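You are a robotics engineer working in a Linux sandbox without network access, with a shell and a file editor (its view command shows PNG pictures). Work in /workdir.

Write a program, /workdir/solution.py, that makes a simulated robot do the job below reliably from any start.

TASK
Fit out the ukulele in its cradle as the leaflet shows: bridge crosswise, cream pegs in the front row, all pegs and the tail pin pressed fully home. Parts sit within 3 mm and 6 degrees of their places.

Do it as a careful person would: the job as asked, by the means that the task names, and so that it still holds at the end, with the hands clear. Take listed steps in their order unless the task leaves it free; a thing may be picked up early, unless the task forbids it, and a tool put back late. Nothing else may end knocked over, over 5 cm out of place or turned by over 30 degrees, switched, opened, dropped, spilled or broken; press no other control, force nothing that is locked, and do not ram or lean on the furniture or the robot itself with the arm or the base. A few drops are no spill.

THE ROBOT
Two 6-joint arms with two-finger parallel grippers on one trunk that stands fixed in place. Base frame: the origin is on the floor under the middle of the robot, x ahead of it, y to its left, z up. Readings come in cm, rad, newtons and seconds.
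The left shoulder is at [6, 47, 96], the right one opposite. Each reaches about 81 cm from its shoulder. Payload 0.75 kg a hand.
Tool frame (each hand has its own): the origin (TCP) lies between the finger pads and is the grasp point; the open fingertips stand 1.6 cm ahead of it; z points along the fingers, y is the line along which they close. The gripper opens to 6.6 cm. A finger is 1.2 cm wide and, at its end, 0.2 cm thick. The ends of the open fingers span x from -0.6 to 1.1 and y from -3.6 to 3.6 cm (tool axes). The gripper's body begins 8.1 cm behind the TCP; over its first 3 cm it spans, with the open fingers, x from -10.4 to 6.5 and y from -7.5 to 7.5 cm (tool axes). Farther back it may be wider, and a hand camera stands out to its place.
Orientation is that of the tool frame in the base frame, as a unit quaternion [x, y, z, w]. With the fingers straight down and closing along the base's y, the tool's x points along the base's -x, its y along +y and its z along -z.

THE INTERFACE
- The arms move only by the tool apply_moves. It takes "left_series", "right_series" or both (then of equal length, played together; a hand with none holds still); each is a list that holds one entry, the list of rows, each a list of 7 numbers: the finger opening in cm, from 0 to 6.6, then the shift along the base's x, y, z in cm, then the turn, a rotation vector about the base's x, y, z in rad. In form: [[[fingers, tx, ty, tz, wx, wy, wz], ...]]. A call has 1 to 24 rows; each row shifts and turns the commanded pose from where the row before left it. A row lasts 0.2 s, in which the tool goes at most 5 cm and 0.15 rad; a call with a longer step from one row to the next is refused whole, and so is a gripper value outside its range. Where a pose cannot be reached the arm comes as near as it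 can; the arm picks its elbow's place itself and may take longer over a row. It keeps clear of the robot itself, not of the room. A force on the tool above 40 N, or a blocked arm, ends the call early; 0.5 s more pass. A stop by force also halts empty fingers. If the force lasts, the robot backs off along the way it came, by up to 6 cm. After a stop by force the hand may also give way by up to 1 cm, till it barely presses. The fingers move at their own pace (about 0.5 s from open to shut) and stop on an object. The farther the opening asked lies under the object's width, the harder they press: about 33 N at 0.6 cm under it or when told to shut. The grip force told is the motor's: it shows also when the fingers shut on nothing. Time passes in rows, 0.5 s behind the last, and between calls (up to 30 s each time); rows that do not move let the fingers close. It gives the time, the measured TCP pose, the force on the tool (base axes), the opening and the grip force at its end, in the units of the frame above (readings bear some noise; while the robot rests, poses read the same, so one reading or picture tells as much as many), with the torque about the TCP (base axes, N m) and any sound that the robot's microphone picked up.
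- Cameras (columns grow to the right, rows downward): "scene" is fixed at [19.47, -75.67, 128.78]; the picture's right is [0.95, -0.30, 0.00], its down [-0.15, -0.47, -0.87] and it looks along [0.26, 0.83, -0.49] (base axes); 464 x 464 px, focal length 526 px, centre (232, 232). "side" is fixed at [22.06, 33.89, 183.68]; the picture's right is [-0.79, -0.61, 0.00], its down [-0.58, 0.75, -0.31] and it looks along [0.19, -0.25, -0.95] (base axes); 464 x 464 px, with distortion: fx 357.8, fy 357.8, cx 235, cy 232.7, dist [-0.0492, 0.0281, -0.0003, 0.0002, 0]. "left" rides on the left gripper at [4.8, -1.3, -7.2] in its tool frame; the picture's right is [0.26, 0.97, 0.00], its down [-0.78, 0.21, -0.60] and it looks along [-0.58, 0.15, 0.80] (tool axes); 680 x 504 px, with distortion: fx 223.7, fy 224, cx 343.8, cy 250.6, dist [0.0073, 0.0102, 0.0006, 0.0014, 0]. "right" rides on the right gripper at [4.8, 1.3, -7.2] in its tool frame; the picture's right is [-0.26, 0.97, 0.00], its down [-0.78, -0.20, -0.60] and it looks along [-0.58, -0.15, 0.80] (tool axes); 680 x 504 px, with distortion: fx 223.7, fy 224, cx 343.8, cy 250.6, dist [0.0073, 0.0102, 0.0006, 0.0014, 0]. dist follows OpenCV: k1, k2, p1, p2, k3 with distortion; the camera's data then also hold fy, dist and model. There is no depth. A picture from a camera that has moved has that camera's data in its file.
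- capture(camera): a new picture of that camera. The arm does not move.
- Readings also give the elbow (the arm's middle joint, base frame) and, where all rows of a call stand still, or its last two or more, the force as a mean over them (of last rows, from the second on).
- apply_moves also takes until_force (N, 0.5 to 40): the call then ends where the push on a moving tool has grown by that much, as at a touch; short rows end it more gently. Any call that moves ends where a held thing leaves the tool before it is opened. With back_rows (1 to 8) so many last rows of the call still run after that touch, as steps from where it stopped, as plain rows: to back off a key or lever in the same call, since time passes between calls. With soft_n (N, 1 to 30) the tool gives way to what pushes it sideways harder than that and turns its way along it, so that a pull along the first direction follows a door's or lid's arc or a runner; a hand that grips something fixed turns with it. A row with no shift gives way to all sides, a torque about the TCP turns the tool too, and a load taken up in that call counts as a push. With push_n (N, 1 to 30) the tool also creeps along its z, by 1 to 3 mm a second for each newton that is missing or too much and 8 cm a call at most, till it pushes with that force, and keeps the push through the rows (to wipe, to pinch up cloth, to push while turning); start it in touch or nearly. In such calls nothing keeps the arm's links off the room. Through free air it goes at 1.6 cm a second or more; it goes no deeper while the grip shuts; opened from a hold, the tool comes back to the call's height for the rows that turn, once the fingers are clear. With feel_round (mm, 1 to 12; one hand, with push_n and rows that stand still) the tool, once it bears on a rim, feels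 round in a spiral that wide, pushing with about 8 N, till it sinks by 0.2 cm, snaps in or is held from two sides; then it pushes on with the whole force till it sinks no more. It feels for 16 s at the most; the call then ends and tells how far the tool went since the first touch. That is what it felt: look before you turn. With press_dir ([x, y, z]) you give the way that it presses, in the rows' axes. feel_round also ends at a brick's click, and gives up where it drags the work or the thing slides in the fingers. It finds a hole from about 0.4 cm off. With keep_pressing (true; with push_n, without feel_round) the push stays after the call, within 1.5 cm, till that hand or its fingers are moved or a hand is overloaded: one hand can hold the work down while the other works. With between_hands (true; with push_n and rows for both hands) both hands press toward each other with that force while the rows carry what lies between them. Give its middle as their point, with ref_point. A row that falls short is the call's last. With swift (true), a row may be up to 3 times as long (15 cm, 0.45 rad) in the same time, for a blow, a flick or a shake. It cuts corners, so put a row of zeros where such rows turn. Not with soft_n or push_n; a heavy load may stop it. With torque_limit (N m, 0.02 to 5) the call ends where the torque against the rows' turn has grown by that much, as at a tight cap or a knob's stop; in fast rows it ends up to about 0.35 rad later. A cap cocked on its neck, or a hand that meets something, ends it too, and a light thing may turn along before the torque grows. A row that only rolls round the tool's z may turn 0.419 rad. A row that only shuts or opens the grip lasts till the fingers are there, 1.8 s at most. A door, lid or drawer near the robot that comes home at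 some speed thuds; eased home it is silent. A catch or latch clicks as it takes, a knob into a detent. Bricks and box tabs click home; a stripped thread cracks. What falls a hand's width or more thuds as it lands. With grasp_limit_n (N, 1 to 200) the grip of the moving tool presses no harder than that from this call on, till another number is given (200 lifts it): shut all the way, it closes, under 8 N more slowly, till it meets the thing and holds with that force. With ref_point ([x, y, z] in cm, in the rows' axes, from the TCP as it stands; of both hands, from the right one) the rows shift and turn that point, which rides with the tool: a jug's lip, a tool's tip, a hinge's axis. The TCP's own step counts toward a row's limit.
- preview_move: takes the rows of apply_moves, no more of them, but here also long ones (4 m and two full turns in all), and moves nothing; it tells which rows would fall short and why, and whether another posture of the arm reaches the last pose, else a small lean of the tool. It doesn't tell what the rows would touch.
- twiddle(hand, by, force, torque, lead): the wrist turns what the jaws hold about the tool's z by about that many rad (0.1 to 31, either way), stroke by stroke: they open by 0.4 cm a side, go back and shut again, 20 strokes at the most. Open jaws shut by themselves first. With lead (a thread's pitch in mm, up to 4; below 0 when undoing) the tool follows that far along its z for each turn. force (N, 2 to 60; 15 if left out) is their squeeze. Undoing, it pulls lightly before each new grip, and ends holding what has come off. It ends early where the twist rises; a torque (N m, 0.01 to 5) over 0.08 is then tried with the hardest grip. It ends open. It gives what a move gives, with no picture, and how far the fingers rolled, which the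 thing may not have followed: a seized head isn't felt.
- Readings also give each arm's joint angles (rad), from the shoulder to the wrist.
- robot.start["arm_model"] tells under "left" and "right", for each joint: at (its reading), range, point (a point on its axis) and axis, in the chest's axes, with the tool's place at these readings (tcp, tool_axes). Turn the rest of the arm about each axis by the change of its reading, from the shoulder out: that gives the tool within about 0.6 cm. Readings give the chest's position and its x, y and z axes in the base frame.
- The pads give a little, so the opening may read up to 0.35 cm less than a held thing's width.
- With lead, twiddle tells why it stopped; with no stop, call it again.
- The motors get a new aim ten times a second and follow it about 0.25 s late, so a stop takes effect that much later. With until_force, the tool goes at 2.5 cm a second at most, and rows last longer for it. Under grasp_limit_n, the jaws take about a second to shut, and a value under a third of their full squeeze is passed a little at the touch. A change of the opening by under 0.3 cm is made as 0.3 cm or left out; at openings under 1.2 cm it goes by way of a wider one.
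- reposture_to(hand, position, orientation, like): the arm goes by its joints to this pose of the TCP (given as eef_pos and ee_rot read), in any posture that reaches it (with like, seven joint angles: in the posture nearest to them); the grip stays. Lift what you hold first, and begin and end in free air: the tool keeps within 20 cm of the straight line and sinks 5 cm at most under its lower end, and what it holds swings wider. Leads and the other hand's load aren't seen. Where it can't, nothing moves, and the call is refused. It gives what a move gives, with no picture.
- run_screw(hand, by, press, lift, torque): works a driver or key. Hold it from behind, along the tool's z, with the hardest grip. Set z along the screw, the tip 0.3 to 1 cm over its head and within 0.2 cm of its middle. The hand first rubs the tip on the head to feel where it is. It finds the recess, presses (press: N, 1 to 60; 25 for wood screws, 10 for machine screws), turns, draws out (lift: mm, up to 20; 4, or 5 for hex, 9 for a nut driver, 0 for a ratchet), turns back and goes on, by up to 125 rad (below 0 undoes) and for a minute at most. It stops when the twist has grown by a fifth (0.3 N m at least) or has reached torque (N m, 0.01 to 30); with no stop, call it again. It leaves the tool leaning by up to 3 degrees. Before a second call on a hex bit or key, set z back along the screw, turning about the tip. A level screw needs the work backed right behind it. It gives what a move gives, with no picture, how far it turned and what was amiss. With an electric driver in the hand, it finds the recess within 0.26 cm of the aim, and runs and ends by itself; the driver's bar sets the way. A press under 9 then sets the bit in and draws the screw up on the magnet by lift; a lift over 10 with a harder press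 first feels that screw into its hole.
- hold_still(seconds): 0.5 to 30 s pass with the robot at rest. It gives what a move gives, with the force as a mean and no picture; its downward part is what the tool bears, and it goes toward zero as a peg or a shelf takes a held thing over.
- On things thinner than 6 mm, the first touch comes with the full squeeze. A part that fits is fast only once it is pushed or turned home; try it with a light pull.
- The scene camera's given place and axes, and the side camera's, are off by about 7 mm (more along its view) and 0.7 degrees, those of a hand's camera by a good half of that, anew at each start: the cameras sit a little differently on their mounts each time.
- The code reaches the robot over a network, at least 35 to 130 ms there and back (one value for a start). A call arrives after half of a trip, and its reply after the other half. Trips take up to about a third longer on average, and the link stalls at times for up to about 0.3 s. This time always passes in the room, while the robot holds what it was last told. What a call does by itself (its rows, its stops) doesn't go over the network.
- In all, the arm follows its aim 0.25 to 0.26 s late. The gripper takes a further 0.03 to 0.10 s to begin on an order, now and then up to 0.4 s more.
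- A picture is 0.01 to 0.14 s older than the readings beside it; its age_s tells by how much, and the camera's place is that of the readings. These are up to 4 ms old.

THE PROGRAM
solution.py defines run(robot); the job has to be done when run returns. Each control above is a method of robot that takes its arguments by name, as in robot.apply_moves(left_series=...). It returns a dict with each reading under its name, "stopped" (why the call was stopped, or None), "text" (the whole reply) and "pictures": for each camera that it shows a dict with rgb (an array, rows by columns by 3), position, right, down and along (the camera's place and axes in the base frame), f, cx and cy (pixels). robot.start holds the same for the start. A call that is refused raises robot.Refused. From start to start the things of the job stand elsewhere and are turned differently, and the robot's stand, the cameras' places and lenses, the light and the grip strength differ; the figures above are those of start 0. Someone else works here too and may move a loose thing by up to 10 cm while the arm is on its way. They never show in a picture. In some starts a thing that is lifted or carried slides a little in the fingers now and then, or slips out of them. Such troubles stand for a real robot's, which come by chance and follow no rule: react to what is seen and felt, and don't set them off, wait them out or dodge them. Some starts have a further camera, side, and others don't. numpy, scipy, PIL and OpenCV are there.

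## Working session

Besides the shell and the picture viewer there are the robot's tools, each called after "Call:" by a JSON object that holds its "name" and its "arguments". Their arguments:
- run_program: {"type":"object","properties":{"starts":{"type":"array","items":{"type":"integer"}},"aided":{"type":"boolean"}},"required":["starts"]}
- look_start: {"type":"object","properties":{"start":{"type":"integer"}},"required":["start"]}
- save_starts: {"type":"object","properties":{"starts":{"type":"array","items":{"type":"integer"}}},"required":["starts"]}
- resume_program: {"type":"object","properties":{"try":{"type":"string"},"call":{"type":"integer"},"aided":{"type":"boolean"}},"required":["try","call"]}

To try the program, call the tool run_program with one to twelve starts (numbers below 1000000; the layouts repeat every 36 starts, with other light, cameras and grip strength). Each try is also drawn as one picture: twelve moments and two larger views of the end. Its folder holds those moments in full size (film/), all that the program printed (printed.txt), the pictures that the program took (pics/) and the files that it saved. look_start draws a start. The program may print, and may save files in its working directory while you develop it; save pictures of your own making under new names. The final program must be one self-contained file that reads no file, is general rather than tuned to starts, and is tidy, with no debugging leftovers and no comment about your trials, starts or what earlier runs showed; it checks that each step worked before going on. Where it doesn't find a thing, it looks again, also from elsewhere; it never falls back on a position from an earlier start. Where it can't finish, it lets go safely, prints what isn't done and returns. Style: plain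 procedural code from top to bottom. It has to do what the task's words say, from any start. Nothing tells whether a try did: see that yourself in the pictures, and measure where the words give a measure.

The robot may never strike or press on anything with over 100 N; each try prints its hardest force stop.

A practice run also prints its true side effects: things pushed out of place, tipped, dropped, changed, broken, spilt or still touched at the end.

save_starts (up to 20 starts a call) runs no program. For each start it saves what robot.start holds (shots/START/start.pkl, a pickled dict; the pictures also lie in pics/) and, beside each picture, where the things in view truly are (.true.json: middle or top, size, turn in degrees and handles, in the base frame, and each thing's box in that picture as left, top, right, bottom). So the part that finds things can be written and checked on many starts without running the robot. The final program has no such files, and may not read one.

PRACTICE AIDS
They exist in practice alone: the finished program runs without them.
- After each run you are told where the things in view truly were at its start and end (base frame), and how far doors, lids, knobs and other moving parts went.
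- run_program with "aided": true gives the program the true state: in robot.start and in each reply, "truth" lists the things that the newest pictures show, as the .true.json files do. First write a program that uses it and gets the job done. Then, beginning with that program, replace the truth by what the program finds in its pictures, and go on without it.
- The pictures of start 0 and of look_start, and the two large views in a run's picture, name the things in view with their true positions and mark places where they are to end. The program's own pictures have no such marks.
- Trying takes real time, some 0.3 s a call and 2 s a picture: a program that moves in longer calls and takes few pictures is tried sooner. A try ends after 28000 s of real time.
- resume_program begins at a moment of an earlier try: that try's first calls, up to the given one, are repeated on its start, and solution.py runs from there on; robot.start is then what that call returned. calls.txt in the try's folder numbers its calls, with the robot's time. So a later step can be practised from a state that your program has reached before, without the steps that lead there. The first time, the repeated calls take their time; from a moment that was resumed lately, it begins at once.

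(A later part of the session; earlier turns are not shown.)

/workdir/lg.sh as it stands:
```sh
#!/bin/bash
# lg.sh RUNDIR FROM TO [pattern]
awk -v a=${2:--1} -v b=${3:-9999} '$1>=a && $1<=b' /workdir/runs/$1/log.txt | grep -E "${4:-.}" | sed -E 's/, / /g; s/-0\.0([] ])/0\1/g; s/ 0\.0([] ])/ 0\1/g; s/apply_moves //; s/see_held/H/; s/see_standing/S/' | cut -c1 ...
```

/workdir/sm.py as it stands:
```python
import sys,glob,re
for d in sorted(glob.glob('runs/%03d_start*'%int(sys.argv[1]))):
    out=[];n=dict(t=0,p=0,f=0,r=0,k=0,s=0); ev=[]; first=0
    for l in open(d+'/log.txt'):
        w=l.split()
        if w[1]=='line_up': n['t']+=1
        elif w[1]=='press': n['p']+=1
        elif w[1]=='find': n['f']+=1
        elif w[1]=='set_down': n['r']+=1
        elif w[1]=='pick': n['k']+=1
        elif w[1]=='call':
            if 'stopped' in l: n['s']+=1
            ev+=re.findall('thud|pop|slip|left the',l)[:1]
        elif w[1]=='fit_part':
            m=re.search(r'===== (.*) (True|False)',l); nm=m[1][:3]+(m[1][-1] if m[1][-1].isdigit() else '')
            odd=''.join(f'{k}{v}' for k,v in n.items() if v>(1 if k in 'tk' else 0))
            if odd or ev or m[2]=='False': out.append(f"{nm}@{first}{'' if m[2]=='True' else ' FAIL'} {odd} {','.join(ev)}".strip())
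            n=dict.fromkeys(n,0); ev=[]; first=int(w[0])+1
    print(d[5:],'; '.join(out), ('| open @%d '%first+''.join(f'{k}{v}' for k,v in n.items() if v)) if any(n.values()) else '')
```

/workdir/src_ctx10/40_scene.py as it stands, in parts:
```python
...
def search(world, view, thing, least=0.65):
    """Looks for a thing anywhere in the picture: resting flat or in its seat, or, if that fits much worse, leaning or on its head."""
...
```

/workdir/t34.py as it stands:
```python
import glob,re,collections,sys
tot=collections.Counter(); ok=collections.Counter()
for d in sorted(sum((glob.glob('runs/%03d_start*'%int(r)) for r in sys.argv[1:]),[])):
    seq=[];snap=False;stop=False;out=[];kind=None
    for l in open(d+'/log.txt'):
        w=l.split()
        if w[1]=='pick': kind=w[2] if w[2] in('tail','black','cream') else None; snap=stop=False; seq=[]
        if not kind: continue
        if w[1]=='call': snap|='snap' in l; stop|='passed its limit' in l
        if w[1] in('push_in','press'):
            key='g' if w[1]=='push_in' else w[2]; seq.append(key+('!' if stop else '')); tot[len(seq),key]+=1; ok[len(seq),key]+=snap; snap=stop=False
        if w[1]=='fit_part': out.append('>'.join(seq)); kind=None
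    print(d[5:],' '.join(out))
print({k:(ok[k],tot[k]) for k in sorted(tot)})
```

Call:
{"name": "run_program", "arguments": {"starts": [32,33,36,37,38,20,21,22,24,25]}}

```text
start 32: the program ran to its end; ended at 1437 s after 856 calls; force stops 0; side effects: none; picture: runs/022_start32/film.png
truly, at the start (base frame, cm): round soundboard middle [71.2, 44.0, 74.9], turned -123.0 degrees; cream bone saddle middle [44.0, 43.5, 75.4], turned -90.0 degrees; black string nut middle [47.0, 24.9, 74.9], turned -6.0 degrees; dark fretboard middle [44.8, 6.1, 75.2], turned -87.0 degrees; shell medallion middle [39.3, 24.3, 74.7], turned -101.0 degrees; shell medallion middle [37.8, 8.0, 74.7], turned 1.0 degrees; cream tuning peg middle [42.0, -15.5, 76.3], turned -90.0 degrees; cream tuning peg middle [42.0, -20.5, 76.3], turned -90.0 degrees; cream tuning peg middle [42.0, -25.5, 76.3], turned -90.0 degrees; cream tuning peg middle [42.0, -30.5, 76.3], turned -90.0 degrees; black tuning peg middle [47.5, -15.5, 76.3], turned -90.0 degrees; black tuning peg middle [47.5, -20.5, 76.3], turned -90.0 degrees; black tuning peg middle [47.5, -25.5, 76.3], turned -90.0 degrees; black tuning peg middle [47.5, -30.5, 76.3], turned -90.0 degrees; brass tail pin middle [44.7, -35.5, 76.0], turned -90.0 degrees
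truly, at the end (base frame, cm): round soundboard middle [61.2, 22.4, 78.1], turned -88.0 degrees; cream bone saddle middle [61.3, 22.4, 79.2], turned -88.0 degrees; black string nut middle [60.9, -9.4, 78.2], turned -90.0 degrees; dark fretboard middle [61.0, 1.4, 78.2], turned -91.0 degrees; shell medallion middle [63.9, 13.8, 77.9], turned -180.0 degrees; shell medallion middle [58.4, 13.9, 77.9], turned -31.0 degrees; cream tuning peg middle [58.5, -13.1, 78.4], turned -151.0 degrees; cream tuning peg middle [58.5, -16.1, 78.4], turned -137.0 degrees; cream tuning peg middle [58.5, -19.1, 78.4], turned -121.0 degrees; cream tuning peg middle [58.5, -22.0, 78.4], turned -104.0 degrees; black tuning peg middle [63.2, -13.1, 78.5], turned -135.0 degrees; black tuning peg middle [63.1, -16.1, 78.4], turned -30.0 degrees; black tuning peg middle [63.1, -19.1, 78.4], turned -19.0 degrees; black tuning peg middle [63.1, -22.2, 78.4], turned 5.0 degrees; brass tail pin middle [61.2, 30.7, 78.0], turned -40.0 degrees
The ukulele is fitted out.
210 looks 856 calls 1437 s; wall 1791

start 33: the program ran to its end; ended at 1173 s after 747 calls; force stops 0; side effects: none; picture: runs/022_start33/film.png
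truly, at the start (base frame, cm): round soundboard middle [65.4, 46.4, 74.9], turned 117.0 degrees; cream bone saddle middle [44.0, 43.5, 75.4], turned -90.0 degrees; black string nut middle [41.9, 33.5, 74.9], turned 25.0 degrees; dark fretboard middle [42.5, -0.3, 75.2], turned -78.0 degrees; shell medallion middle [45.2, 26.8, 74.7], turned -136.0 degrees; shell medallion middle [52.4, 37.4, 74.7], turned 124.0 degrees; cream tuning peg middle [42.0, -15.5, 76.3], turned -90.0 degrees; cream tuning peg middle [42.0, -20.5, 76.3], turned -90.0 degrees; cream tuning peg middle [42.0, -25.5, 76.3], turned -90.0 degrees; cream tuning peg middle [42.0, -30.5, 76.3], turned -90.0 degrees; black tuning peg middle [47.5, -15.5, 76.3], turned -90.0 degrees; black tuning peg middle [47.5, -20.5, 76.3], turned -90.0 degrees; black tuning peg middle [47.5, -25.5, 76.3], turned -90.0 degrees; black tuning peg middle [47.5, -30.5, 76.3], turned -90.0 degrees; brass tail pin middle [44.7, -35.5, 76.0], turned -90.0 degrees; ukulele body middle [61.0, 4.3, 76.9], turned -90.0 degrees
truly, at the end (base frame, cm): round soundboard middle [61.1, 22.4, 78.1], turned 90.0 degrees; cream bone saddle middle [61.1, 22.4, 79.2], turned -90.0 degrees; black string nut middle [61.0, -9.4, 78.1], turned 90.0 degrees; dark fretboard middle [61.0, 1.4, 78.2], turned -90.0 degrees; shell medallion middle [58.4, 13.9, 77.9], turned -75.0 degrees; shell medallion middle [63.8, 13.9, 77.9], turned -177.0 degrees; cream tuning peg middle [58.7, -13.1, 78.4], turned -166.0 degrees; cream tuning peg middle [58.7, -16.1, 78.4], turned -45.0 degrees; cream tuning peg middle [58.7, -19.1, 78.4], turned -134.0 degrees; cream tuning peg middle [58.7, -22.0, 78.4], turned -15.0 degrees; black tuning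 peg middle [63.3, -13.1, 78.4], turned -45.0 degrees; black tuning peg middle [63.3, -16.1, 78.4], turned -15.0 degrees; black tuning peg middle [63.3, -19.1, 78.4], turned -121.0 degrees; black tuning peg middle [63.2, -22.1, 78.4], turned -121.0 degrees; brass tail pin middle [61.1, 30.7, 78.0], turned 12.0 degrees
The ukulele is fitted out.
184 looks 747 calls 1173 s; wall 1540

start 36: the program ran to its end; ended at 1434 s after 916 calls; force stops 8, the hardest at 40 N; side effects: none; picture: runs/022_start36/film.png
truly, at the start (base frame, cm): round soundboard middle [57.1, 50.2, 74.9], turned 24.0 degrees; cream bone saddle middle [44.0, 43.5, 75.4], turned -90.0 degrees; black string nut middle [44.7, 30.6, 74.9], turned -119.0 degrees; dark fretboard middle [46.8, 6.0, 75.2], turned -92.0 degrees; shell medallion middle [38.5, 27.2, 74.7], turned 134.0 degrees; shell medallion middle [40.4, 20.6, 74.7], turned 155.0 degrees; cream tuning peg middle [42.0, -15.5, 76.3], turned -90.0 degrees; cream tuning peg middle [42.0, -20.5, 76.3], turned -90.0 degrees; cream tuning peg middle [42.0, -25.5, 76.3], turned -90.0 degrees; cream tuning peg middle [42.0, -30.5, 76.3], turned -90.0 degrees; black tuning peg middle [47.5, -15.5, 76.3], turned -90.0 degrees; black tuning peg middle [47.5, -20.5, 76.3], turned -90.0 degrees; black tuning peg middle [47.5, -25.5, 76.3], turned -90.0 degrees; black tuning peg middle [47.5, -30.5, 76.3], turned -90.0 degrees; brass tail pin middle [44.7, -35.5, 76.0], turned -90.0 degrees; ukulele body middle [61.0, 4.3, 76.9], turned -90.0 degrees
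truly, at the end (base frame, cm): round soundboard middle [61.2, 22.4, 78.1], turned 90.0 degrees; cream bone saddle middle [61.2, 22.4, 79.2], turned -90.0 degrees; black string nut middle [60.9, -9.4, 78.1], turned 89.0 degrees; dark fretboard middle [61.0, 1.4, 78.2], turned -90.0 degrees; shell medallion middle [63.9, 13.9, 77.9], turned 45.0 degrees; shell medallion middle [58.4, 13.9, 77.9], turned -135.0 degrees; cream tuning peg middle [58.5, -13.1, 78.9], turned -46.0 degrees; cream tuning peg middle [58.5, -16.1, 78.4], turned -132.0 degrees; cream tuning peg middle [58.5, -19.0, 78.4], turned -135.0 degrees; cream tuning peg middle [58.5, -22.0, 78.4], turned 1.0 degrees; black tuning peg middle [63.2, -13.1, 78.4], turned -46.0 degrees; black tuning peg middle [63.1, -16.1, 78.4], turned -29.0 degrees; black tuning peg middle [63.1, -19.1, 78.4], turned -153.0 degrees; black tuning peg middle [63.1, -22.1, 78.4], turned -121.0 degrees; brass tail pin middle [61.2, 30.8, 78.0], turned 177.0 degrees
Not done: cream peg 1
226 looks 916 calls 1434 s; wall 1815

start 37: the program ran to its end; ended at 1288 s after 797 calls; force stops 2, the hardest at 40 N; side effects: none; picture: runs/022_start37/film.png
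truly, at the start (base frame, cm): round soundboard middle [65.4, 49.2, 74.9], turned 21.0 degrees; cream bone saddle middle [44.0, 43.5, 75.4], turned -90.0 degrees; black string nut middle [38.1, 28.9, 74.9], turned -16.0 degrees; dark fretboard middle [44.1, 11.1, 75.1], turned -86.0 degrees; shell medallion middle [54.6, 41.8, 74.7], turned 31.0 degrees; shell medallion middle [48.1, 48.1, 74.7], turned -58.0 degrees; cream tuning peg middle [42.0, -15.5, 76.3], turned -90.0 degrees; cream tuning peg middle [42.0, -20.5, 76.3], turned -90.0 degrees; cream tuning peg middle [42.0, -25.5, 76.3], turned -90.0 degrees; cream tuning peg middle [42.0, -30.5, 76.3], turned -90.0 degrees; black tuning peg middle [47.5, -15.5, 76.3], turned -90.0 degrees; black tuning peg middle [47.5, -20.5, 76.3], turned -90.0 degrees; black tuning peg middle [47.5, -25.5, 76.3], turned -90.0 degrees; black tuning peg middle [47.5, -30.5, 76.3], turned -90.0 degrees; brass tail pin middle [44.8, -35.5, 76.0], turned -90.0 degrees; ukulele body middle [61.0, 4.3, 76.9], turned -90.0 degrees
truly, at the end (base frame, cm): round soundboard middle [61.2, 22.4, 78.1], turned -90.0 degrees; cream bone saddle middle [61.1, 22.5, 79.2], turned -90.0 degrees; black string nut middle [61.0, -9.3, 78.1], turned -90.0 degrees; dark fretboard middle [61.0, 1.4, 78.2], turned -90.0 degrees; shell medallion middle [63.8, 14.0, 77.9], turned -61.0 degrees; shell medallion middle [58.4, 13.9, 77.9], turned -29.0 degrees; cream tuning peg middle [58.6, -13.0, 78.4], turned -163.0 degrees; cream tuning peg middle [58.6, -16.0, 78.4], turned -133.0 degrees; cream tuning peg middle [58.5, -19.1, 78.4], turned -121.0 degrees; cream tuning peg middle [58.6, -22.0, 78.4], turned 0.0 degrees; black tuning peg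 middle [63.2, -13.0, 78.4], turned -149.0 degrees; black tuning peg middle [63.2, -16.0, 78.4], turned -17.0 degrees; black tuning peg middle [63.2, -19.0, 78.4], turned -11.0 degrees; black tuning peg middle [63.1, -22.1, 78.4], turned -121.0 degrees; brass tail pin middle [61.2, 30.8, 78.0], turned 59.0 degrees
The ukulele is fitted out.
198 looks 797 calls 1288 s; wall 1666

start 38: the program ran to its end; ended at 1171 s after 686 calls; force stops 4, the hardest at 40 N; side effects: none; picture: runs/022_start38/film.png
truly, at the start (base frame, cm): round soundboard middle [56.2, 44.7, 74.9], turned -178.0 degrees; cream bone saddle middle [44.0, 43.5, 75.4], turned -90.0 degrees; black string nut middle [45.6, 32.1, 74.9], turned 87.0 degrees; dark fretboard middle [41.1, 3.0, 75.1], turned -93.0 degrees; shell medallion middle [41.7, 27.1, 74.7], turned -163.0 degrees; shell medallion middle [45.4, 52.0, 74.7], turned -44.0 degrees; cream tuning peg middle [42.0, -15.5, 76.3], turned -90.0 degrees; cream tuning peg middle [42.0, -20.5, 76.3], turned -90.0 degrees; cream tuning peg middle [42.0, -25.5, 76.3], turned -90.0 degrees; cream tuning peg middle [42.0, -30.5, 76.3], turned -90.0 degrees; black tuning peg middle [47.5, -15.5, 76.3], turned -90.0 degrees; black tuning peg middle [47.5, -20.5, 76.3], turned -90.0 degrees; black tuning peg middle [47.5, -25.5, 76.3], turned -90.0 degrees; black tuning peg middle [47.5, -30.5, 76.3], turned -90.0 degrees; brass tail pin middle [44.7, -35.5, 76.0], turned -90.0 degrees; ukulele body middle [61.0, 4.3, 76.9], turned -90.0 degrees
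truly, at the end (base frame, cm): round soundboard middle [61.2, 22.4, 78.1], turned -91.0 degrees; cream bone saddle middle [61.2, 22.4, 79.2], turned -91.0 degrees; black string nut middle [60.9, -9.4, 78.1], turned 90.0 degrees; dark fretboard middle [61.0, 1.4, 78.2], turned -90.0 degrees; shell medallion middle [58.5, 13.9, 77.9], turned -89.0 degrees; shell medallion middle [63.8, 13.9, 77.9], turned -153.0 degrees; cream tuning peg middle [58.6, -13.1, 78.4], turned -153.0 degrees; cream tuning peg middle [58.5, -16.1, 78.5], turned -118.0 degrees; cream tuning peg middle [58.5, -19.0, 78.4], turned -135.0 degrees; cream tuning peg middle [58.5, -22.0, 78.4], turned -134.0 degrees; black tuning peg middle [63.2, -13.1, 78.4], turned -45.0 degrees; black tuning peg middle [63.2, -16.1, 78.4], turned -133.0 degrees; black tuning peg middle [63.1, -19.1, 78.4], turned -28.0 degrees; black tuning peg middle [63.1, -22.1, 78.4], turned -106.0 degrees; brass tail pin middle [61.2, 30.8, 78.0], turned 133.0 degrees
The ukulele is fitted out.
183 looks 686 calls 1171 s; wall 1523

start 20: the program ran to its end; ended at 1522 s after 959 calls; force stops 5, the hardest at 40 N; side effects: none; picture: runs/022_start20/film.png
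truly, at the start (base frame, cm): round soundboard middle [60.9, 35.9, 74.9], turned 22.0 degrees; cream bone saddle middle [39.0, 28.5, 75.4], turned -90.0 degrees; black string nut middle [46.2, 28.3, 74.9], turned 29.0 degrees; dark fretboard middle [40.0, -8.9, 75.2], turned -111.0 degrees; shell medallion middle [39.7, 10.2, 74.7], turned -74.0 degrees; shell medallion middle [43.2, 15.4, 74.7], turned 93.0 degrees; cream tuning peg middle [37.0, -30.5, 76.3], turned -90.0 degrees; cream tuning peg middle [37.0, -35.5, 76.3], turned -90.0 degrees; cream tuning peg middle [37.0, -40.5, 76.3], turned -90.0 degrees; cream tuning peg middle [37.0, -45.5, 76.3], turned -90.0 degrees; black tuning peg middle [42.5, -30.5, 76.3], turned -90.0 degrees; black tuning peg middle [42.5, -35.5, 76.3], turned -90.0 degrees; black tuning peg middle [42.5, -40.5, 76.3], turned -90.0 degrees; black tuning peg middle [42.5, -45.5, 76.3], turned -90.0 degrees; brass tail pin middle [39.7, -50.5, 76.0], turned -90.0 degrees; ukulele body middle [56.0, -10.7, 76.9], turned -90.0 degrees
truly, at the end (base frame, cm): round soundboard middle [56.2, 7.3, 78.1], turned 92.0 degrees; cream bone saddle middle [56.2, 7.4, 79.2], turned 92.0 degrees; black string nut middle [55.9, -24.4, 78.1], turned -91.0 degrees; dark fretboard middle [56.0, -13.6, 78.2], turned -90.0 degrees; shell medallion middle [53.4, -1.1, 77.9], turned -77.0 degrees; shell medallion middle [58.9, -1.1, 77.9], turned -32.0 degrees; cream tuning peg middle [53.6, -28.0, 78.4], turned 31.0 degrees; cream tuning peg middle [53.6, -31.1, 78.4], turned 46.0 degrees; cream tuning peg middle [53.5, -34.1, 78.4], turned -107.0 degrees; cream tuning peg middle [53.5, -37.1, 78.4], turned 44.0 degrees; black tuning peg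 middle [58.2, -28.1, 78.3], turned 17.0 degrees; black tuning peg middle [58.1, -31.1, 78.4], turned 30.0 degrees; black tuning peg middle [58.1, -34.1, 78.4], turned -91.0 degrees; black tuning peg middle [58.1, -37.1, 78.4], turned -105.0 degrees; brass tail pin middle [56.3, 15.7, 78.0], turned 121.0 degrees
Not done: black peg 1
239 looks 959 calls 1522 s; wall 1848

start 21: the program ran to its end; ended at 1207 s after 742 calls; force stops 2, the hardest at 40 N; side effects: none; picture: runs/022_start21/film.png
truly, at the start (base frame, cm): round soundboard middle [58.4, 32.6, 74.9], turned 178.0 degrees; cream bone saddle middle [39.0, 28.5, 75.4], turned -90.0 degrees; black string nut middle [41.8, 9.6, 74.9], turned 49.0 degrees; dark fretboard middle [41.6, -12.4, 75.0], turned -94.0 degrees; shell medallion middle [33.1, -5.6, 74.7], turned -31.0 degrees; shell medallion middle [36.6, 16.0, 74.7], turned 161.0 degrees; cream tuning peg middle [37.0, -30.5, 76.3], turned -90.0 degrees; cream tuning peg middle [37.0, -35.5, 76.3], turned -90.0 degrees; cream tuning peg middle [37.0, -40.5, 76.3], turned -90.0 degrees; cream tuning peg middle [37.0, -45.5, 76.3], turned -90.0 degrees; black tuning peg middle [42.5, -30.5, 76.3], turned -90.0 degrees; black tuning peg middle [42.5, -35.5, 76.3], turned -90.0 degrees; black tuning peg middle [42.5, -40.5, 76.3], turned -90.0 degrees; black tuning peg middle [42.5, -45.5, 76.3], turned -90.0 degrees; brass tail pin middle [39.7, -50.5, 76.0], turned -90.0 degrees; ukulele body middle [56.0, -10.7, 76.9], turned -90.0 degrees
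truly, at the end (base frame, cm): round soundboard middle [56.2, 7.4, 78.1], turned -91.0 degrees; cream bone saddle middle [56.2, 7.3, 79.2], turned 89.0 degrees; black string nut middle [56.0, -24.4, 78.1], turned 90.0 degrees; dark fretboard middle [56.0, -13.7, 78.2], turned -90.0 degrees; shell medallion middle [58.8, -1.1, 77.9], turned -136.0 degrees; shell medallion middle [53.5, -1.1, 77.9], turned 90.0 degrees; cream tuning peg middle [53.6, -28.0, 78.4], turned -121.0 degrees; cream tuning peg middle [53.6, -31.1, 78.3], turned -108.0 degrees; cream tuning peg middle [53.5, -34.1, 78.3], turned -107.0 degrees; cream tuning peg middle [53.5, -37.0, 78.4], turned -121.0 degrees; black tuning peg middle [58.2, -28.1, 78.4], turned -106.0 degrees; black tuning peg middle [58.2, -31.1, 78.4], turned -92.0 degrees; black tuning peg middle [58.1, -34.1, 78.4], turned -92.0 degrees; black tuning peg middle [58.1, -37.1, 78.4], turned -106.0 degrees; brass tail pin middle [56.3, 15.7, 78.0], turned -166.0 degrees
The ukulele is fitted out.
189 looks 742 calls 1207 s; wall 1518

start 22: the program ran to its end; ended at 1246 s after 747 calls; force stops 0; side effects: none; picture: runs/022_start22/film.png
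truly, at the start (base frame, cm): round soundboard middle [57.2, 38.2, 74.9], turned -133.0 degrees; cream bone saddle middle [39.0, 28.5, 75.4], turned -90.0 degrees; black string nut middle [64.0, 22.8, 74.9], turned -25.0 degrees; dark fretboard middle [38.7, -4.2, 75.1], turned -89.0 degrees; shell medallion middle [37.6, -22.1, 74.7], turned 54.0 degrees; shell medallion middle [39.6, 16.1, 74.7], turned -118.0 degrees; cream tuning peg middle [37.0, -30.5, 76.3], turned -90.0 degrees; cream tuning peg middle [37.0, -35.5, 76.3], turned -90.0 degrees; cream tuning peg middle [37.0, -40.5, 76.3], turned -90.0 degrees; cream tuning peg middle [37.0, -45.5, 76.3], turned -90.0 degrees; black tuning peg middle [42.5, -30.5, 76.3], turned -90.0 degrees; black tuning peg middle [42.5, -35.5, 76.3], turned -90.0 degrees; black tuning peg middle [42.5, -40.5, 76.3], turned -90.0 degrees; black tuning peg middle [42.5, -45.5, 76.3], turned -90.0 degrees; brass tail pin middle [39.7, -50.5, 76.0], turned -90.0 degrees; ukulele body middle [56.0, -10.7, 76.9], turned -90.0 degrees
truly, at the end (base frame, cm): round soundboard middle [56.2, 7.4, 78.1], turned -90.0 degrees; cream bone saddle middle [56.2, 7.4, 79.2], turned 90.0 degrees; black string nut middle [55.8, -24.4, 78.4], turned -90.0 degrees; dark fretboard middle [56.0, -13.6, 78.2], turned -91.0 degrees; shell medallion middle [58.9, -1.0, 77.9], turned 149.0 degrees; shell medallion middle [53.5, -1.0, 77.9], turned 134.0 degrees; cream tuning peg middle [53.6, -28.0, 78.4], turned 30.0 degrees; cream tuning peg middle [53.6, -31.0, 78.4], turned -107.0 degrees; cream tuning peg middle [53.5, -34.0, 78.4], turned 44.0 degrees; cream tuning peg middle [53.5, -37.0, 78.4], turned 59.0 degrees; black tuning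 peg middle [58.2, -28.1, 78.4], turned 13.0 degrees; black tuning peg middle [58.2, -31.1, 78.4], turned 30.0 degrees; black tuning peg middle [58.1, -34.1, 78.4], turned -91.0 degrees; black tuning peg middle [58.1, -37.1, 78.4], turned -92.0 degrees; brass tail pin middle [56.2, 15.8, 78.0], turned 25.0 degrees
The ukulele is fitted out.
183 looks 747 calls 1246 s; wall 1556

start 24: the program ran to its end; ended at 1154 s after 688 calls; force stops 0; side effects: none; picture: runs/022_start24/film.png
truly, at the start (base frame, cm): round soundboard middle [53.6, 36.5, 74.9], turned -39.0 degrees; cream bone saddle middle [39.0, 28.5, 75.4], turned -90.0 degrees; black string nut middle [43.8, -3.6, 74.9], turned 124.0 degrees; dark fretboard middle [38.5, -8.5, 75.2], turned -90.0 degrees; shell medallion middle [35.8, 8.8, 74.7], turned 45.0 degrees; shell medallion middle [32.3, -1.6, 74.7], turned -21.0 degrees; cream tuning peg middle [37.0, -30.5, 76.3], turned -90.0 degrees; cream tuning peg middle [37.0, -35.5, 76.3], turned -90.0 degrees; cream tuning peg middle [37.0, -40.5, 76.3], turned -90.0 degrees; cream tuning peg middle [37.0, -45.5, 76.3], turned -90.0 degrees; black tuning peg middle [42.5, -30.5, 76.3], turned -90.0 degrees; black tuning peg middle [42.5, -35.5, 76.3], turned -90.0 degrees; black tuning peg middle [42.5, -40.5, 76.3], turned -90.0 degrees; black tuning peg middle [42.5, -45.5, 76.3], turned -90.0 degrees; brass tail pin middle [39.7, -50.5, 76.0], turned -90.0 degrees; ukulele body middle [56.0, -10.7, 76.9], turned -90.0 degrees
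truly, at the end (base frame, cm): round soundboard middle [55.9, 7.6, 78.1], turned -89.0 degrees; cream bone saddle middle [55.9, 7.6, 79.2], turned 91.0 degrees; black string nut middle [56.0, -24.3, 78.1], turned 90.0 degrees; dark fretboard middle [55.9, -13.5, 78.2], turned -90.0 degrees; shell medallion middle [58.6, -0.9, 77.9], turned -13.0 degrees; shell medallion middle [53.3, -1.0, 77.9], turned 46.0 degrees; cream tuning peg middle [53.7, -27.9, 78.3], turned 33.0 degrees; cream tuning peg middle [53.7, -31.0, 78.4], turned 46.0 degrees; cream tuning peg middle [53.7, -34.0, 78.4], turned 45.0 degrees; cream tuning peg middle [53.7, -37.0, 78.4], turned 47.0 degrees; black tuning peg middle [58.3, -27.9, 78.4], turned 38.0 degrees; black tuning peg middle [58.3, -30.9, 78.4], turned 31.0 degrees; black tuning peg middle [58.3, -33.9, 78.4], turned 48.0 degrees; black tuning peg middle [58.3, -36.9, 78.4], turned -105.0 degrees; brass tail pin middle [55.9, 15.9, 78.0], turned -62.0 degrees
The ukulele is fitted out.
169 looks 688 calls 1154 s; wall 1503

start 25: the program ran to its end; ended at 1166 s after 709 calls; force stops 0; side effects: none; picture: runs/022_start25/film.png
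truly, at the start (base frame, cm): round soundboard middle [62.1, 37.6, 74.9], turned 39.0 degrees; cream bone saddle middle [39.0, 28.5, 75.4], turned -90.0 degrees; black string nut middle [42.8, 10.8, 74.9], turned -63.0 degrees; dark fretboard middle [34.9, -0.6, 75.1], turned -94.0 degrees; shell medallion middle [33.5, -16.3, 74.7], turned -145.0 degrees; shell medallion middle [49.5, 39.2, 74.7], turned 59.0 degrees; cream tuning peg middle [37.0, -30.5, 76.3], turned -90.0 degrees; cream tuning peg middle [37.0, -35.5, 76.3], turned -90.0 degrees; cream tuning peg middle [37.0, -40.5, 76.3], turned -90.0 degrees; cream tuning peg middle [37.0, -45.5, 76.3], turned -90.0 degrees; black tuning peg middle [42.5, -30.5, 76.3], turned -90.0 degrees; black tuning peg middle [42.5, -35.5, 76.3], turned -90.0 degrees; black tuning peg middle [42.5, -40.5, 76.3], turned -90.0 degrees; black tuning peg middle [42.5, -45.5, 76.3], turned -90.0 degrees; brass tail pin middle [39.7, -50.5, 76.0], turned -90.0 degrees; ukulele body middle [56.0, -10.7, 76.9], turned -90.0 degrees
truly, at the end (base frame, cm): round soundboard middle [56.2, 7.4, 78.1], turned 90.0 degrees; cream bone saddle middle [56.3, 7.4, 79.2], turned 90.0 degrees; black string nut middle [55.9, -24.4, 78.2], turned -90.0 degrees; dark fretboard middle [56.0, -13.6, 78.2], turned -91.0 degrees; shell medallion middle [53.4, -1.0, 77.9], turned -60.0 degrees; shell medallion middle [58.9, -1.1, 77.9], turned -104.0 degrees; cream tuning peg middle [53.6, -28.0, 78.4], turned 29.0 degrees; cream tuning peg middle [53.6, -31.0, 78.4], turned -107.0 degrees; cream tuning peg middle [53.5, -34.0, 78.4], turned -106.0 degrees; cream tuning peg middle [53.5, -37.1, 78.4], turned 43.0 degrees; black tuning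 peg middle [58.2, -28.1, 78.4], turned -107.0 degrees; black tuning peg middle [58.2, -31.1, 78.4], turned -92.0 degrees; black tuning peg middle [58.1, -34.1, 78.4], turned -106.0 degrees; black tuning peg middle [58.1, -37.1, 78.4], turned -106.0 degrees; brass tail pin middle [56.2, 15.7, 78.0], turned -179.0 degrees
The ukulele is fitted out.
184 looks 709 calls 1166 s; wall 1507
```

```bash
cd /workdir; python3 sm.py 22; python3 t34.py 22 | tail -30
```

```text
022_start20 nut@22 r1k2; sad@38 t3p2k2; tai@66 p1r1k2; med1@86 t2r2k3; med2@112 s1; bla1@120 FAIL p10s4; bla2@160 p1; cre1@191 p1; cre2@204 p1; cre3@217 p1 
022_start21 sad@31 t3r1k2s2; tai@64 p3r1k2; cre1@141 p1; cre2@154 p1; cre3@167 p1 
022_start22 nut@22 t3r1k2; tai@52 p2r1k2; bla2@100 p1; bla3@113 p1; cre1@135 p1; cre2@148 p1; cre3@161 p1 
022_start24 sad@31 t3; tai@45 r1k2; bla3@94 p1; bla4@107 p1; cre1@120 p1; cre3@143 p1; cre4@156 p1 
022_start25 sad@31 t3k4; tai@59 r1k2; med1@75 f1k2; med2@87 k2; bla2@106 p1; cre1@136 p1; cre2@149 p1; cre3@162 p1 
022_start32 fre@16 t5r1k2; nut@47 t2r1k2; sad@65 t2f1; tai@79 p1r1k4; bla2@127 p1; bla4@149 p1; cre1@162 p1; cre3@184 p1; cre4@197 p1 
022_start33 fre@14 t4; nut@28 r1k2; tai@54 p3r1k2; bla1@96 p1; bla2@109 p1; cre3@158 p1; cre4@171 p1 
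022_start36 fre@15 r1k2; nut@30 r1k2; tai@55 r1k2; med1@71 t2; bla1@89 p1; bla3@111 p1; cre1@133 FAIL p10s6; cre2@173 t2p5s2; cre3@200 p1; cre4@213 p1 
022_start37 fre@14 t5; nut@31 r1k2; tai@56 p1r1k2; med2@84 t2; bla3@112 p4s2; bla4@134 t2p1; cre1@149 p1; cre2@162 p1; cre3@175 p1 
022_start38 nut@22 r1k2; tai@47 p1r1k2; med1@67 s1; bla1@83 p1; bla3@105 p1; cre1@126 p3s1; cre2@145 p3s2 
022_start20 g>18 g>18>22>26!>30!>22>26>30>26>30!>30! g>18 g g g>18 g>18 g>18 g
022_start21 g>18>22>26 g g g g g>18 g>18 g>18 g
022_start22 g>18>22 g g>18 g>18 g g>18 g>18 g>18 g
022_start24 g g g g>18 g>18 g>18 g g>18 g>18
022_start25 g g g>18 g g g>18 g>18 g>18 g
022_start32 g>18 g g>18 g g>18 g>18 g g>18 g>18
022_start33 g>18>22>26 g>18 g>18 g g g g g>18 g>18
022_start36 g g>18 g g>18 g g>18>22>26!>30!>22!>26>30!>26!>30!>30 g>18>22>26!>30!>22 g>18 g>18
022_start37 g>18 g g g>18>22>26!>30! g>18 g>18 g>18 g>18 g
022_start38 g>18 g>18 g g>18 g g>18>22>26! g>18>22!>26! g g
{(1, 'g'): (37, 90), (2, '18'): (44, 53), (3, '22'): (1, 9), (4, '26'): (4, 8), (5, '30'): (1, 4), (6, '22'): (1, 3), (7, '26'): (0, 2), (8, '30'): (0, 2), (9, '26'): (0, 2), (10, '30'): (0, 2), (11, '30'): (0, 2)}
```

```bash
cd /workdir && W=200 ./lg.sh 022_start36 133 172 | grep -v sink | head -70
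```

```text
133 S True [42.29 -15.15 74.4] cre 0.69/25 cre 0.70/26 cre 0.88/42
134 S True [42.28 -15.16 74.4] cre 0.71/36 cre 0.61/30 cre 0.83/49
135 H -15.19 +7.13 h -0.34 -0.33 r +0.4 -0.2 0 F [-1 0 -9] w 1.44 [1.32 0.01 4.1] uku 0.78/87 cre 0.80/43 cre 0.82/44
135 pick cream peg 1 True right cost 0.08 w 1.6 tilt 20.03 False
136 H -0.27 +0.00 h +5.72 +5.73 r +0.1 +0.8 0 F [-10 -5 3] w 1.44 [1.3 0.01 4.11] uku 0.82/353 cre 0.93/51
137 H +0.05 -0.26 h +1.74 +1.74 r -0.5 0 0 F [3 2 5] w 1.44 [1.3 0 4.12] uku 0.81/270 cre 0.93/49
138 H +0.34 +0.04 h +0.76 +0.76 r +0.4 +0.2 0 F [-18 -12 2] w 1.44 [1.29 0 4.13] uku 0.81/273 cre 0.88/48
138 line_up 2 +0.34 +0.04 h +0.76 +0.76 r +0.4 +0.2 -0.0
139 H -0.02 -0.00 h -0.33 -0.32 r +0.4 +1.5 0 F [-20 -13 2] w 1.44 [1.27 0 4.15] uku 0.79/248 uku 0.81/255 cre 0.82/36
140 H +0.01 -0.00 h -0.84 -0.83 r -0.1 -0.6 0 F [18 11 8] w 1.44 [1.26 0 4.16] uku 0.81/307 cre 0.84/33
141 H +0.08 -0.03 h -0.98 -0.95 r -0.8 -3.4 0 F [-4 -4 18] w 1.44 [1.03 -0.03 4.25] uku 0.83/299 cre 0.73/30 cre 0.93/38
141 push_in 5 +0.08 -0.03 h -0.98 -0.95 r -0.8 -3.4 -0.0
141 enter ----- cream peg 1 True 13
142 inspect cream peg 1 True proud 0.32 +0.01 +0.00 h -1.04 -1.03 r +0.5 -0.7 +0.0 uku 0.80/260 cre 0.96/49
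144 press 18
145 inspect cream peg 1 True proud 0.21 +0.00 -0.01 h -1.16 -1.14 r +1.2 -2.2 +0.0 uku 0.81/274 cre 0.88/44
147 press 22
148 inspect cream peg 1 True proud 0.23 +0.00 -0.01 h -1.15 -1.12 r +1.2 -2.4 +0.0 uku 0.78/266 uku 0.80/288 cre 0.88/44
150 call 624 {'stopped': 'stopped in row 10 (right hand): the force on the tool passed its limit at 40 N (the readings are from after the stop); the commanded pose is now the measured one' 'stopped in
150 press 26
151 inspect cream peg 1 True proud 0.35 +0.01 -0.00 h -1.02 -1.00 r +1.7 -2.3 +0.0 uku 0.80/240 cre 0.94/51
153 call 637 {'stopped': 'stopped in row 10 (right hand): the force on the tool passed its limit at 40 N (the readings are from after the stop); the commanded pose is now the measured one' 'stopped in
153 press 30
154 inspect cream peg 1 True proud 0.3 +0.00 -0.01 h -1.08 -1.05 r +1.5 -1.8 +0.0 uku 0.81/245 cre 0.87/45
156 call 649 {'stopped': 'stopped in row 6 (right hand): the force on the tool passed its limit at 40 N (the readings are from after the stop); the commanded pose is now the measured one' 'stopped in 
156 press 22
157 inspect cream peg 1 True proud 0.37 +0.01 -0.01 h -1.01 -0.98 r +2.0 -2.0 +0.0 uku 0.80/246 cre 0.98/53
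159 press 26
160 inspect cream peg 1 True proud 0.27 +0.01 -0.01 h -1.11 -1.08 r +1.3 -2.6 +0.0 uku 0.80/270 uku 0.80/275 cre 0.94/47
162 call 675 {'stopped': 'stopped in row 7 (right hand): the force on the tool passed its limit at 40 N (the readings are from after the stop); the commanded pose is now the measured one' 'stopped in 
162 press 30
163 inspect cream peg 1 True proud 0.36 +0.01 -0.01 h -1.02 -0.99 r +1.9 -2.0 +0.0 uku 0.80/246 uku 0.80/247 cre 0.98/52
165 call 687 {'stopped': 'stopped in row 7 (right hand): the force on the tool passed its limit at 40 N (the readings are from after the stop); the commanded pose is now the measured one' 'stopped in 
165 press 26
166 inspect cream peg 1 True proud 0.38 +0.01 -0.00 h -1.00 -0.97 r +2.2 -2.3 +0.0 uku 0.79/243 uku 0.80/250 cre 0.96/53
168 call 697 {'stopped': 'stopped in row 6 (right hand): the force on the tool passed its limit at 40 N (the readings are from after the stop); the commanded pose is now the measured one' 'stopped in 
168 press 30
169 inspect cream peg 1 True proud 0.35 +0.01 -0.01 h -1.03 -1.00 r +2.0 -2.0 +0.0 uku 0.79/232 uku 0.81/241 cre 0.96/52
171 press 30
172 inspect cream peg 1 True proud 0.25 +0.01 -0.01 h -1.13 -1.10 r +1.2 -2.0 +0.0 uku 0.80/272 cre 0.92/46
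172 fit_part ===== cream peg 1 False 151 calls; now 713 t 1152.0 cpu 174.39 wall 1460.42
```

```bash
cd /workdir && W=200 ./lg.sh 022_start20 120 159 | grep -v sink | head -60
```

```text
120 S True [41.88 -30.57 74.45] cre 0.72/33 cre 0.70/26 bla 0.86/37
121 S True [41.88 -30.57 74.44] cre 0.75/40 cre 0.69/36 bla 0.87/46
122 H -15.84 +3.01 h -0.88 -0.87 r -0.7 -0.8 0 F [-2 -1 -9] w 1.46 [0.77 0.01 4.22] uku 0.76/85 uku 0.73/81 bla 0.85/34
122 pick black peg 1 True right cost 0.04 w 1.6 tilt 9.95 False
123 H -0.06 +0.38 h +5.40 +5.41 r +0.7 -0.2 0 F [-24 -6 -2] w 1.46 [0.75 0.01 4.22] uku 0.92/249 bla 0.92/40
124 H -0.03 -0.09 h +1.81 +1.81 r -0.2 +0.2 +0.0 F [5 2 5] w 1.46 [0.75 0.01 4.23] uku 0.87/237 bla 0.90/35
125 H +0.27 -0.02 h +0.67 +0.67 r 0 +0.1 +0.0 F [21 7 -4] w 1.46 [0.75 0.01 4.23] uku 0.85/232 bla 0.93/36
125 line_up 5 +0.27 -0.02 h +0.67 +0.67 r 0 +0.1 +0.0
126 H -0.03 -0.01 h -0.44 -0.43 r +0.0 +1.1 0 F [5 0 6] w 1.46 [0.74 0.01 4.23] uku 0.84/226 bla 0.97/36
127 H -0.03 -0.00 h -1.03 -1.03 r +0.0 +0.3 0 F [15 4 10] w 1.46 [0.73 0.01 4.23] uku 0.81/214 bla 0.93/39
128 H -0.09 -0.04 h -1.28 -1.28 r -0.2 0 +0.0 F [3 2 11] w 1.46 [0.7 0 4.23] uku 0.80/210 bla 0.85/33
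128 push_in 5 -0.09 -0.04 h -1.28 -1.28 r -0.2 0 +0.0
128 enter ----- black peg 1 True 17
129 inspect black peg 1 True proud 0.05 -0.01 +0.00 h -1.32 -1.30 r +0.5 -1.7 0 uku 0.85/223 bla 0.85/40
131 press 18
132 inspect black peg 1 True proud 0.06 -0.01 -0.00 h -1.30 -1.29 r -0.5 -1.1 +0.0 uku 0.84/317 bla 0.74/32 bla 0.79/33
134 press 22
135 inspect black peg 1 True proud 0.08 -0.01 +0.00 h -1.28 -1.27 r -0.6 -1.2 +0.0 uku 0.86/325 bla 0.71/30 bla 0.71/30
137 call 596 {'stopped': 'stopped in row 6 (right hand): the force on the tool passed its limit at 40 N (the readings are from after the stop); the commanded pose is now the measured one' 'stopped in 
137 press 26
138 inspect black peg 1 True proud 0.06 -0.01 -0.00 h -1.30 -1.29 r +0.6 -1.4 0 uku 0.86/332 bla 0.79/37 bla 0.80/37
140 call 609 {'stopped': 'stopped in row 10 (right hand): the force on the tool passed its limit at 40 N (the readings are from after the stop); the commanded pose is now the measured one' 'stopped in
140 press 30
141 inspect black peg 1 True proud 0.05 -0.01 +0.00 h -1.32 -1.30 r +1.0 -0.9 0 uku 0.87/334 bla 0.77/37 bla 0.80/37
143 press 22
144 inspect black peg 1 True proud 0.11 -0.01 +0.00 h -1.24 -1.24 r -0.6 -0.4 +0.0 uku 0.86/343 bla 0.70/31 bla 0.76/32
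146 press 26
147 inspect black peg 1 True proud 0.08 -0.01 +0.00 h -1.28 -1.27 r -0.4 -0.7 +0.0 uku 0.87/344 bla 0.79/33 bla 0.74/32
149 press 30
150 inspect black peg 1 True proud 0.08 -0.01 +0.00 h -1.28 -1.27 r -0.1 -0.8 +0.0 uku 0.86/321 bla 0.74/32 bla 0.74/31
152 press 26
153 inspect black peg 1 True proud 0.09 -0.01 -0.00 h -1.27 -1.26 r +0.0 -1.0 +0.0 uku 0.86/332 bla 0.74/31 bla 0.77/33
155 call 664 {'stopped': 'stopped in row 6 (right hand): the force on the tool passed its limit at 40 N (the readings are from after the stop); the commanded pose is now the measured one' 'stopped in 
155 press 30
156 inspect black peg 1 True proud 0.05 -0.01 -0.00 h -1.32 -1.30 r -0.4 -1.4 +0.0 uku 0.86/329 bla 0.76/35 bla 0.76/34
158 call 675 {'stopped': 'stopped in row 5 (right hand): the force on the tool passed its limit at 40 N (the readings are from after the stop); the commanded pose is now the measured one' 'stopped in 
158 press 30
159 inspect black peg 1 True proud 0 -0.01 +0.00 h -1.36 -1.35 r -0.9 -0.8 +0.0 uku 0.86/331 bla 0.79/37 bla 0.80/37
159 fit_part ===== black peg 1 False 148 calls; now 678 t 1113.2 cpu 182.69 wall 1361.72
```

```bash
cd /workdir && grep -n "heard" runs/022_start20/log.txt | cut -c1-150 | head -30; ls runs/022_start20 | grep -v look; grep -E "^(137|150) call" runs/022_start36/log.txt runs/022_start20/log.txt | cut -c1-600; sed -n 520,600p runs/022_start20/calls.txt | cut -c1-200 | head -30
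```

```text
206:84 call 369 apply_moves {'heard': 'snap'}
383:171 call 721 apply_moves {'heard': 'snap'}
406:180 call 753 apply_moves {'heard': 'snap'}
428:189 call 783 apply_moves {'heard': 'snap'}
459:202 call 832 apply_moves {'heard': 'snap'}
484:215 call 877 apply_moves {'heard': 'snap'}
510:228 call 921 apply_moves {'heard': 'snap'}
531:237 call 954 apply_moves {'heard': 'snap'}
calls.txt
film
film.png
log.txt
moves.pkl
pics
printed.txt
sends.pkl
solution.py
runs/022_start36/log.txt:150 call 624 apply_moves {'stopped': 'stopped in row 10 (right hand): the force on the tool passed its limit at 40 N (the readings are from after the stop); the commanded pose is now the measured one', 'stopped in row 10 (right hand)': 'the force on the tool passed its limit at 40 N (the readings are from after the stop); t
runs/022_start20/log.txt:137 call 596 apply_moves {'stopped': 'stopped in row 6 (right hand): the force on the tool passed its limit at 40 N (the readings are from after the stop); the commanded pose is now the measured one', 'stopped in row 6 (right hand)': 'the force on the tool passed its limit at 40 N (the readings are from after the stop); the
520 903.6 s apply_moves
521 904.5 s apply_moves
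522 905.5 s apply_moves
523 906.5 s apply_moves
524 907.4 s apply_moves
525 908.4 s apply_moves
526 909.6 s apply_moves
527 909.6 s capture
528 911.6 s apply_moves
529 914.0 s apply_moves
530 914.0 s capture
531 915.7 s reposture_to
532 920.3 s apply_moves
533 920.3 s capture
534 923.2 s apply_moves
535 923.2 s capture
536 926.1 s apply_moves
537 927.4 s apply_moves
538 928.8 s apply_moves
539 930.9 s apply_moves
540 931.0 s capture
541 937.2 s apply_moves
542 940.0 s apply_moves
543 940.0 s capture
544 942.4 s apply_moves
545 942.5 s capture
546 944.4 s apply_moves
547 945.7 s apply_moves
548 947.1 s apply_moves
549 948.4 s apply_moves
```

```bash
cd /workdir && cat > t42.py <<'E'
import glob,re,sys,numpy as np
rows=[]
for d in sorted(sum((glob.glob('runs/%03d_start*'%int(a)) for a in sys.argv[1:]),[])):
    snap=False; seq=[]; n=0
    for l in open(d+'/log.txt'):
        w=l.split()
        if 'snap' in l: snap=True
        if w[1]=='press': n+=1
        if w[1]=='inspect' and ('peg' in l or 'pin' in l) and 'True' in l:
            m=re.search(r'proud (\S+).* r (\S+) (\S+)',l); seq.append((snap,n,float(m[1]),np.hypot(float(m[2]),float(m[3]))))
        if w[1]=='fit_part':
            nm=re.search(r'===== (.*) (True|False)',l)[1]
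            if seq: rows.append((d[5:],nm,seq))
            snap=False; seq=[]; n=0
for kind in ('black','cream','tail'):
    for lab,f in (('snapped',lambda s:s[0]),('unsnapped, before press',lambda s:not s[0] and s[1]==0),('unsnapped, after 1st press',lambda s:not s[0] and s[1]==1)):
        a=np.array([s[2:] for r in rows if kind in r[1] for s in r[2] if f(s)])
        if len(a): print(kind,lab,len(a),'proud',np.percentile(a[:,0],[0,10,50,90,100]).round(2),'tilt',np.percentile(a[:,1],[10,50,90]).round(1))
for r in rows:
    if len(r[2])>3: print(r[0],r[1],' '.join('%s%.2f/%.0f'%('S'*s[0],s[2],s[3]) for s in r[2]))
E
python3 t42.py 18 19 21 22
```

```text
black snapped 118 proud [-0.04 -0.01  0.03  0.07  0.13] tilt [1. 2. 3.]
black unsnapped, before press 40 proud [0.03 0.11 0.22 0.31 0.35] tilt [0.4 1.2 2. ]
black unsnapped, after 1st press 9 proud [0.06 0.07 0.21 0.26 0.29] tilt [1.2 1.8 3.1]
cream snapped 118 proud [0.   0.08 0.14 0.18 0.27] tilt [1.2 1.9 3.1]
cream unsnapped, before press 70 proud [0.11 0.24 0.34 0.38 0.44] tilt [0.2 0.8 2. ]
cream unsnapped, after 1st press 10 proud [0.05 0.14 0.25 0.32 0.33] tilt [1.  2.3 3. ]
tail snapped 29 proud [0.04 0.04 0.06 0.07 0.1 ] tilt [0.8 1.  1.1]
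tail unsnapped, before press 21 proud [0.07 0.1  0.12 0.16 0.18] tilt [0.4 0.7 1.1]
tail unsnapped, after 1st press 11 proud [0.13 0.13 0.15 0.19 0.2 ] tilt [0.4 0.6 0.8]
018_start0 black peg 4 0.28/0 0.25/1 0.19/3 S0.05/2
018_start8 black peg 1 0.25/2 0.21/1 0.23/2 S0.01/3
018_start8 cream peg 1 0.32/1 0.32/0 0.10/3 S0.27/7
019_start1 tail pin 0.16/1 0.18/1 0.18/0 S0.06/1
019_start2 black peg 3 0.21/1 0.20/2 0.21/2 0.11/2 S0.05/2
019_start9 tail pin 0.11/1 0.14/1 0.16/1 S0.04/1
021_start13 tail pin 0.15/1 0.17/0 0.15/1 S0.07/1
021_start13 cream peg 2 0.32/1 0.31/2 0.26/2 0.15/3 S0.10/3
021_start16 black peg 1 0.24/2 0.22/3 0.24/3 0.21/2 0.20/3 S0.04/2
021_start16 black peg 4 0.24/3 0.29/5 0.18/4 0.15/3 S0.02/3
021_start23 black peg 4 0.14/1 0.07/3 0.07/3 S0.04/3
022_start20 black peg 1 0.05/2 0.06/1 0.08/1 0.06/2 0.05/1 0.11/1 0.08/1 0.08/1 0.09/1 0.05/1 0.00/1
022_start21 tail pin 0.10/0 0.13/1 0.13/1 S0.05/1
022_start33 tail pin 0.18/1 0.13/0 0.14/0 S0.09/1
022_start36 cream peg 1 0.32/1 0.21/3 0.23/3 0.35/3 0.30/2 0.37/3 0.27/3 0.36/3 0.38/3 0.35/3 0.25/2
022_start36 cream peg 2 0.34/1 0.25/3 0.26/3 0.30/3 0.20/2 S0.00/3
022_start37 black peg 3 0.22/1 0.24/2 0.26/1 0.28/2 S-0.00/2
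022_start38 cream peg 1 0.35/2 0.30/2 0.11/3 S0.04/3
022_start38 cream peg 2 0.24/2 0.25/2 0.30/2 S0.14/3
```

```bash
cd /workdir && ls dev; wc dev/*; cat t30.py; grep -n "resume" -l dev/* *.py | head
```

```text
drop.py
hooks.py
x1.py
x2.py
x3.py
x4.py
   19   139  1087 dev/drop.py
   83   654  5552 dev/hooks.py
   39   283  2443 dev/x1.py
   24   207  1254 dev/x2.py
   22   154  1338 dev/x3.py
   62   424  3632 dev/x4.py
  249  1861 15306 total
from eng import *
run=sys.argv[1]; a,b=int(sys.argv[2]),int(sys.argv[3])
M=pickle.load(open(f'runs/{run}/moves.pkl','rb')); S=pickle.load(open(f'runs/{run}/sends.pkl','rb'))
L={m['hand']:m['links'] for m in M}
for lk,h,aim,q,n in S:
    if a<=lk-1<=b: print('send',lk-1,n,'tcp',tool_at(L[h],q)[:3,3].round(2),'aim-q',((aim-q)/DEG).round(2),'q',(q/DEG).round(2))
for m in M:
    if a<=m['look']-1<=b and not m['free']:
        print('move',m['look']-1,m['newtons'],m['ran'],'lags',(m['lags']/DEG).T.round(2).tolist()); print(((m['path']-m['q0'])/DEG).round(2))
```

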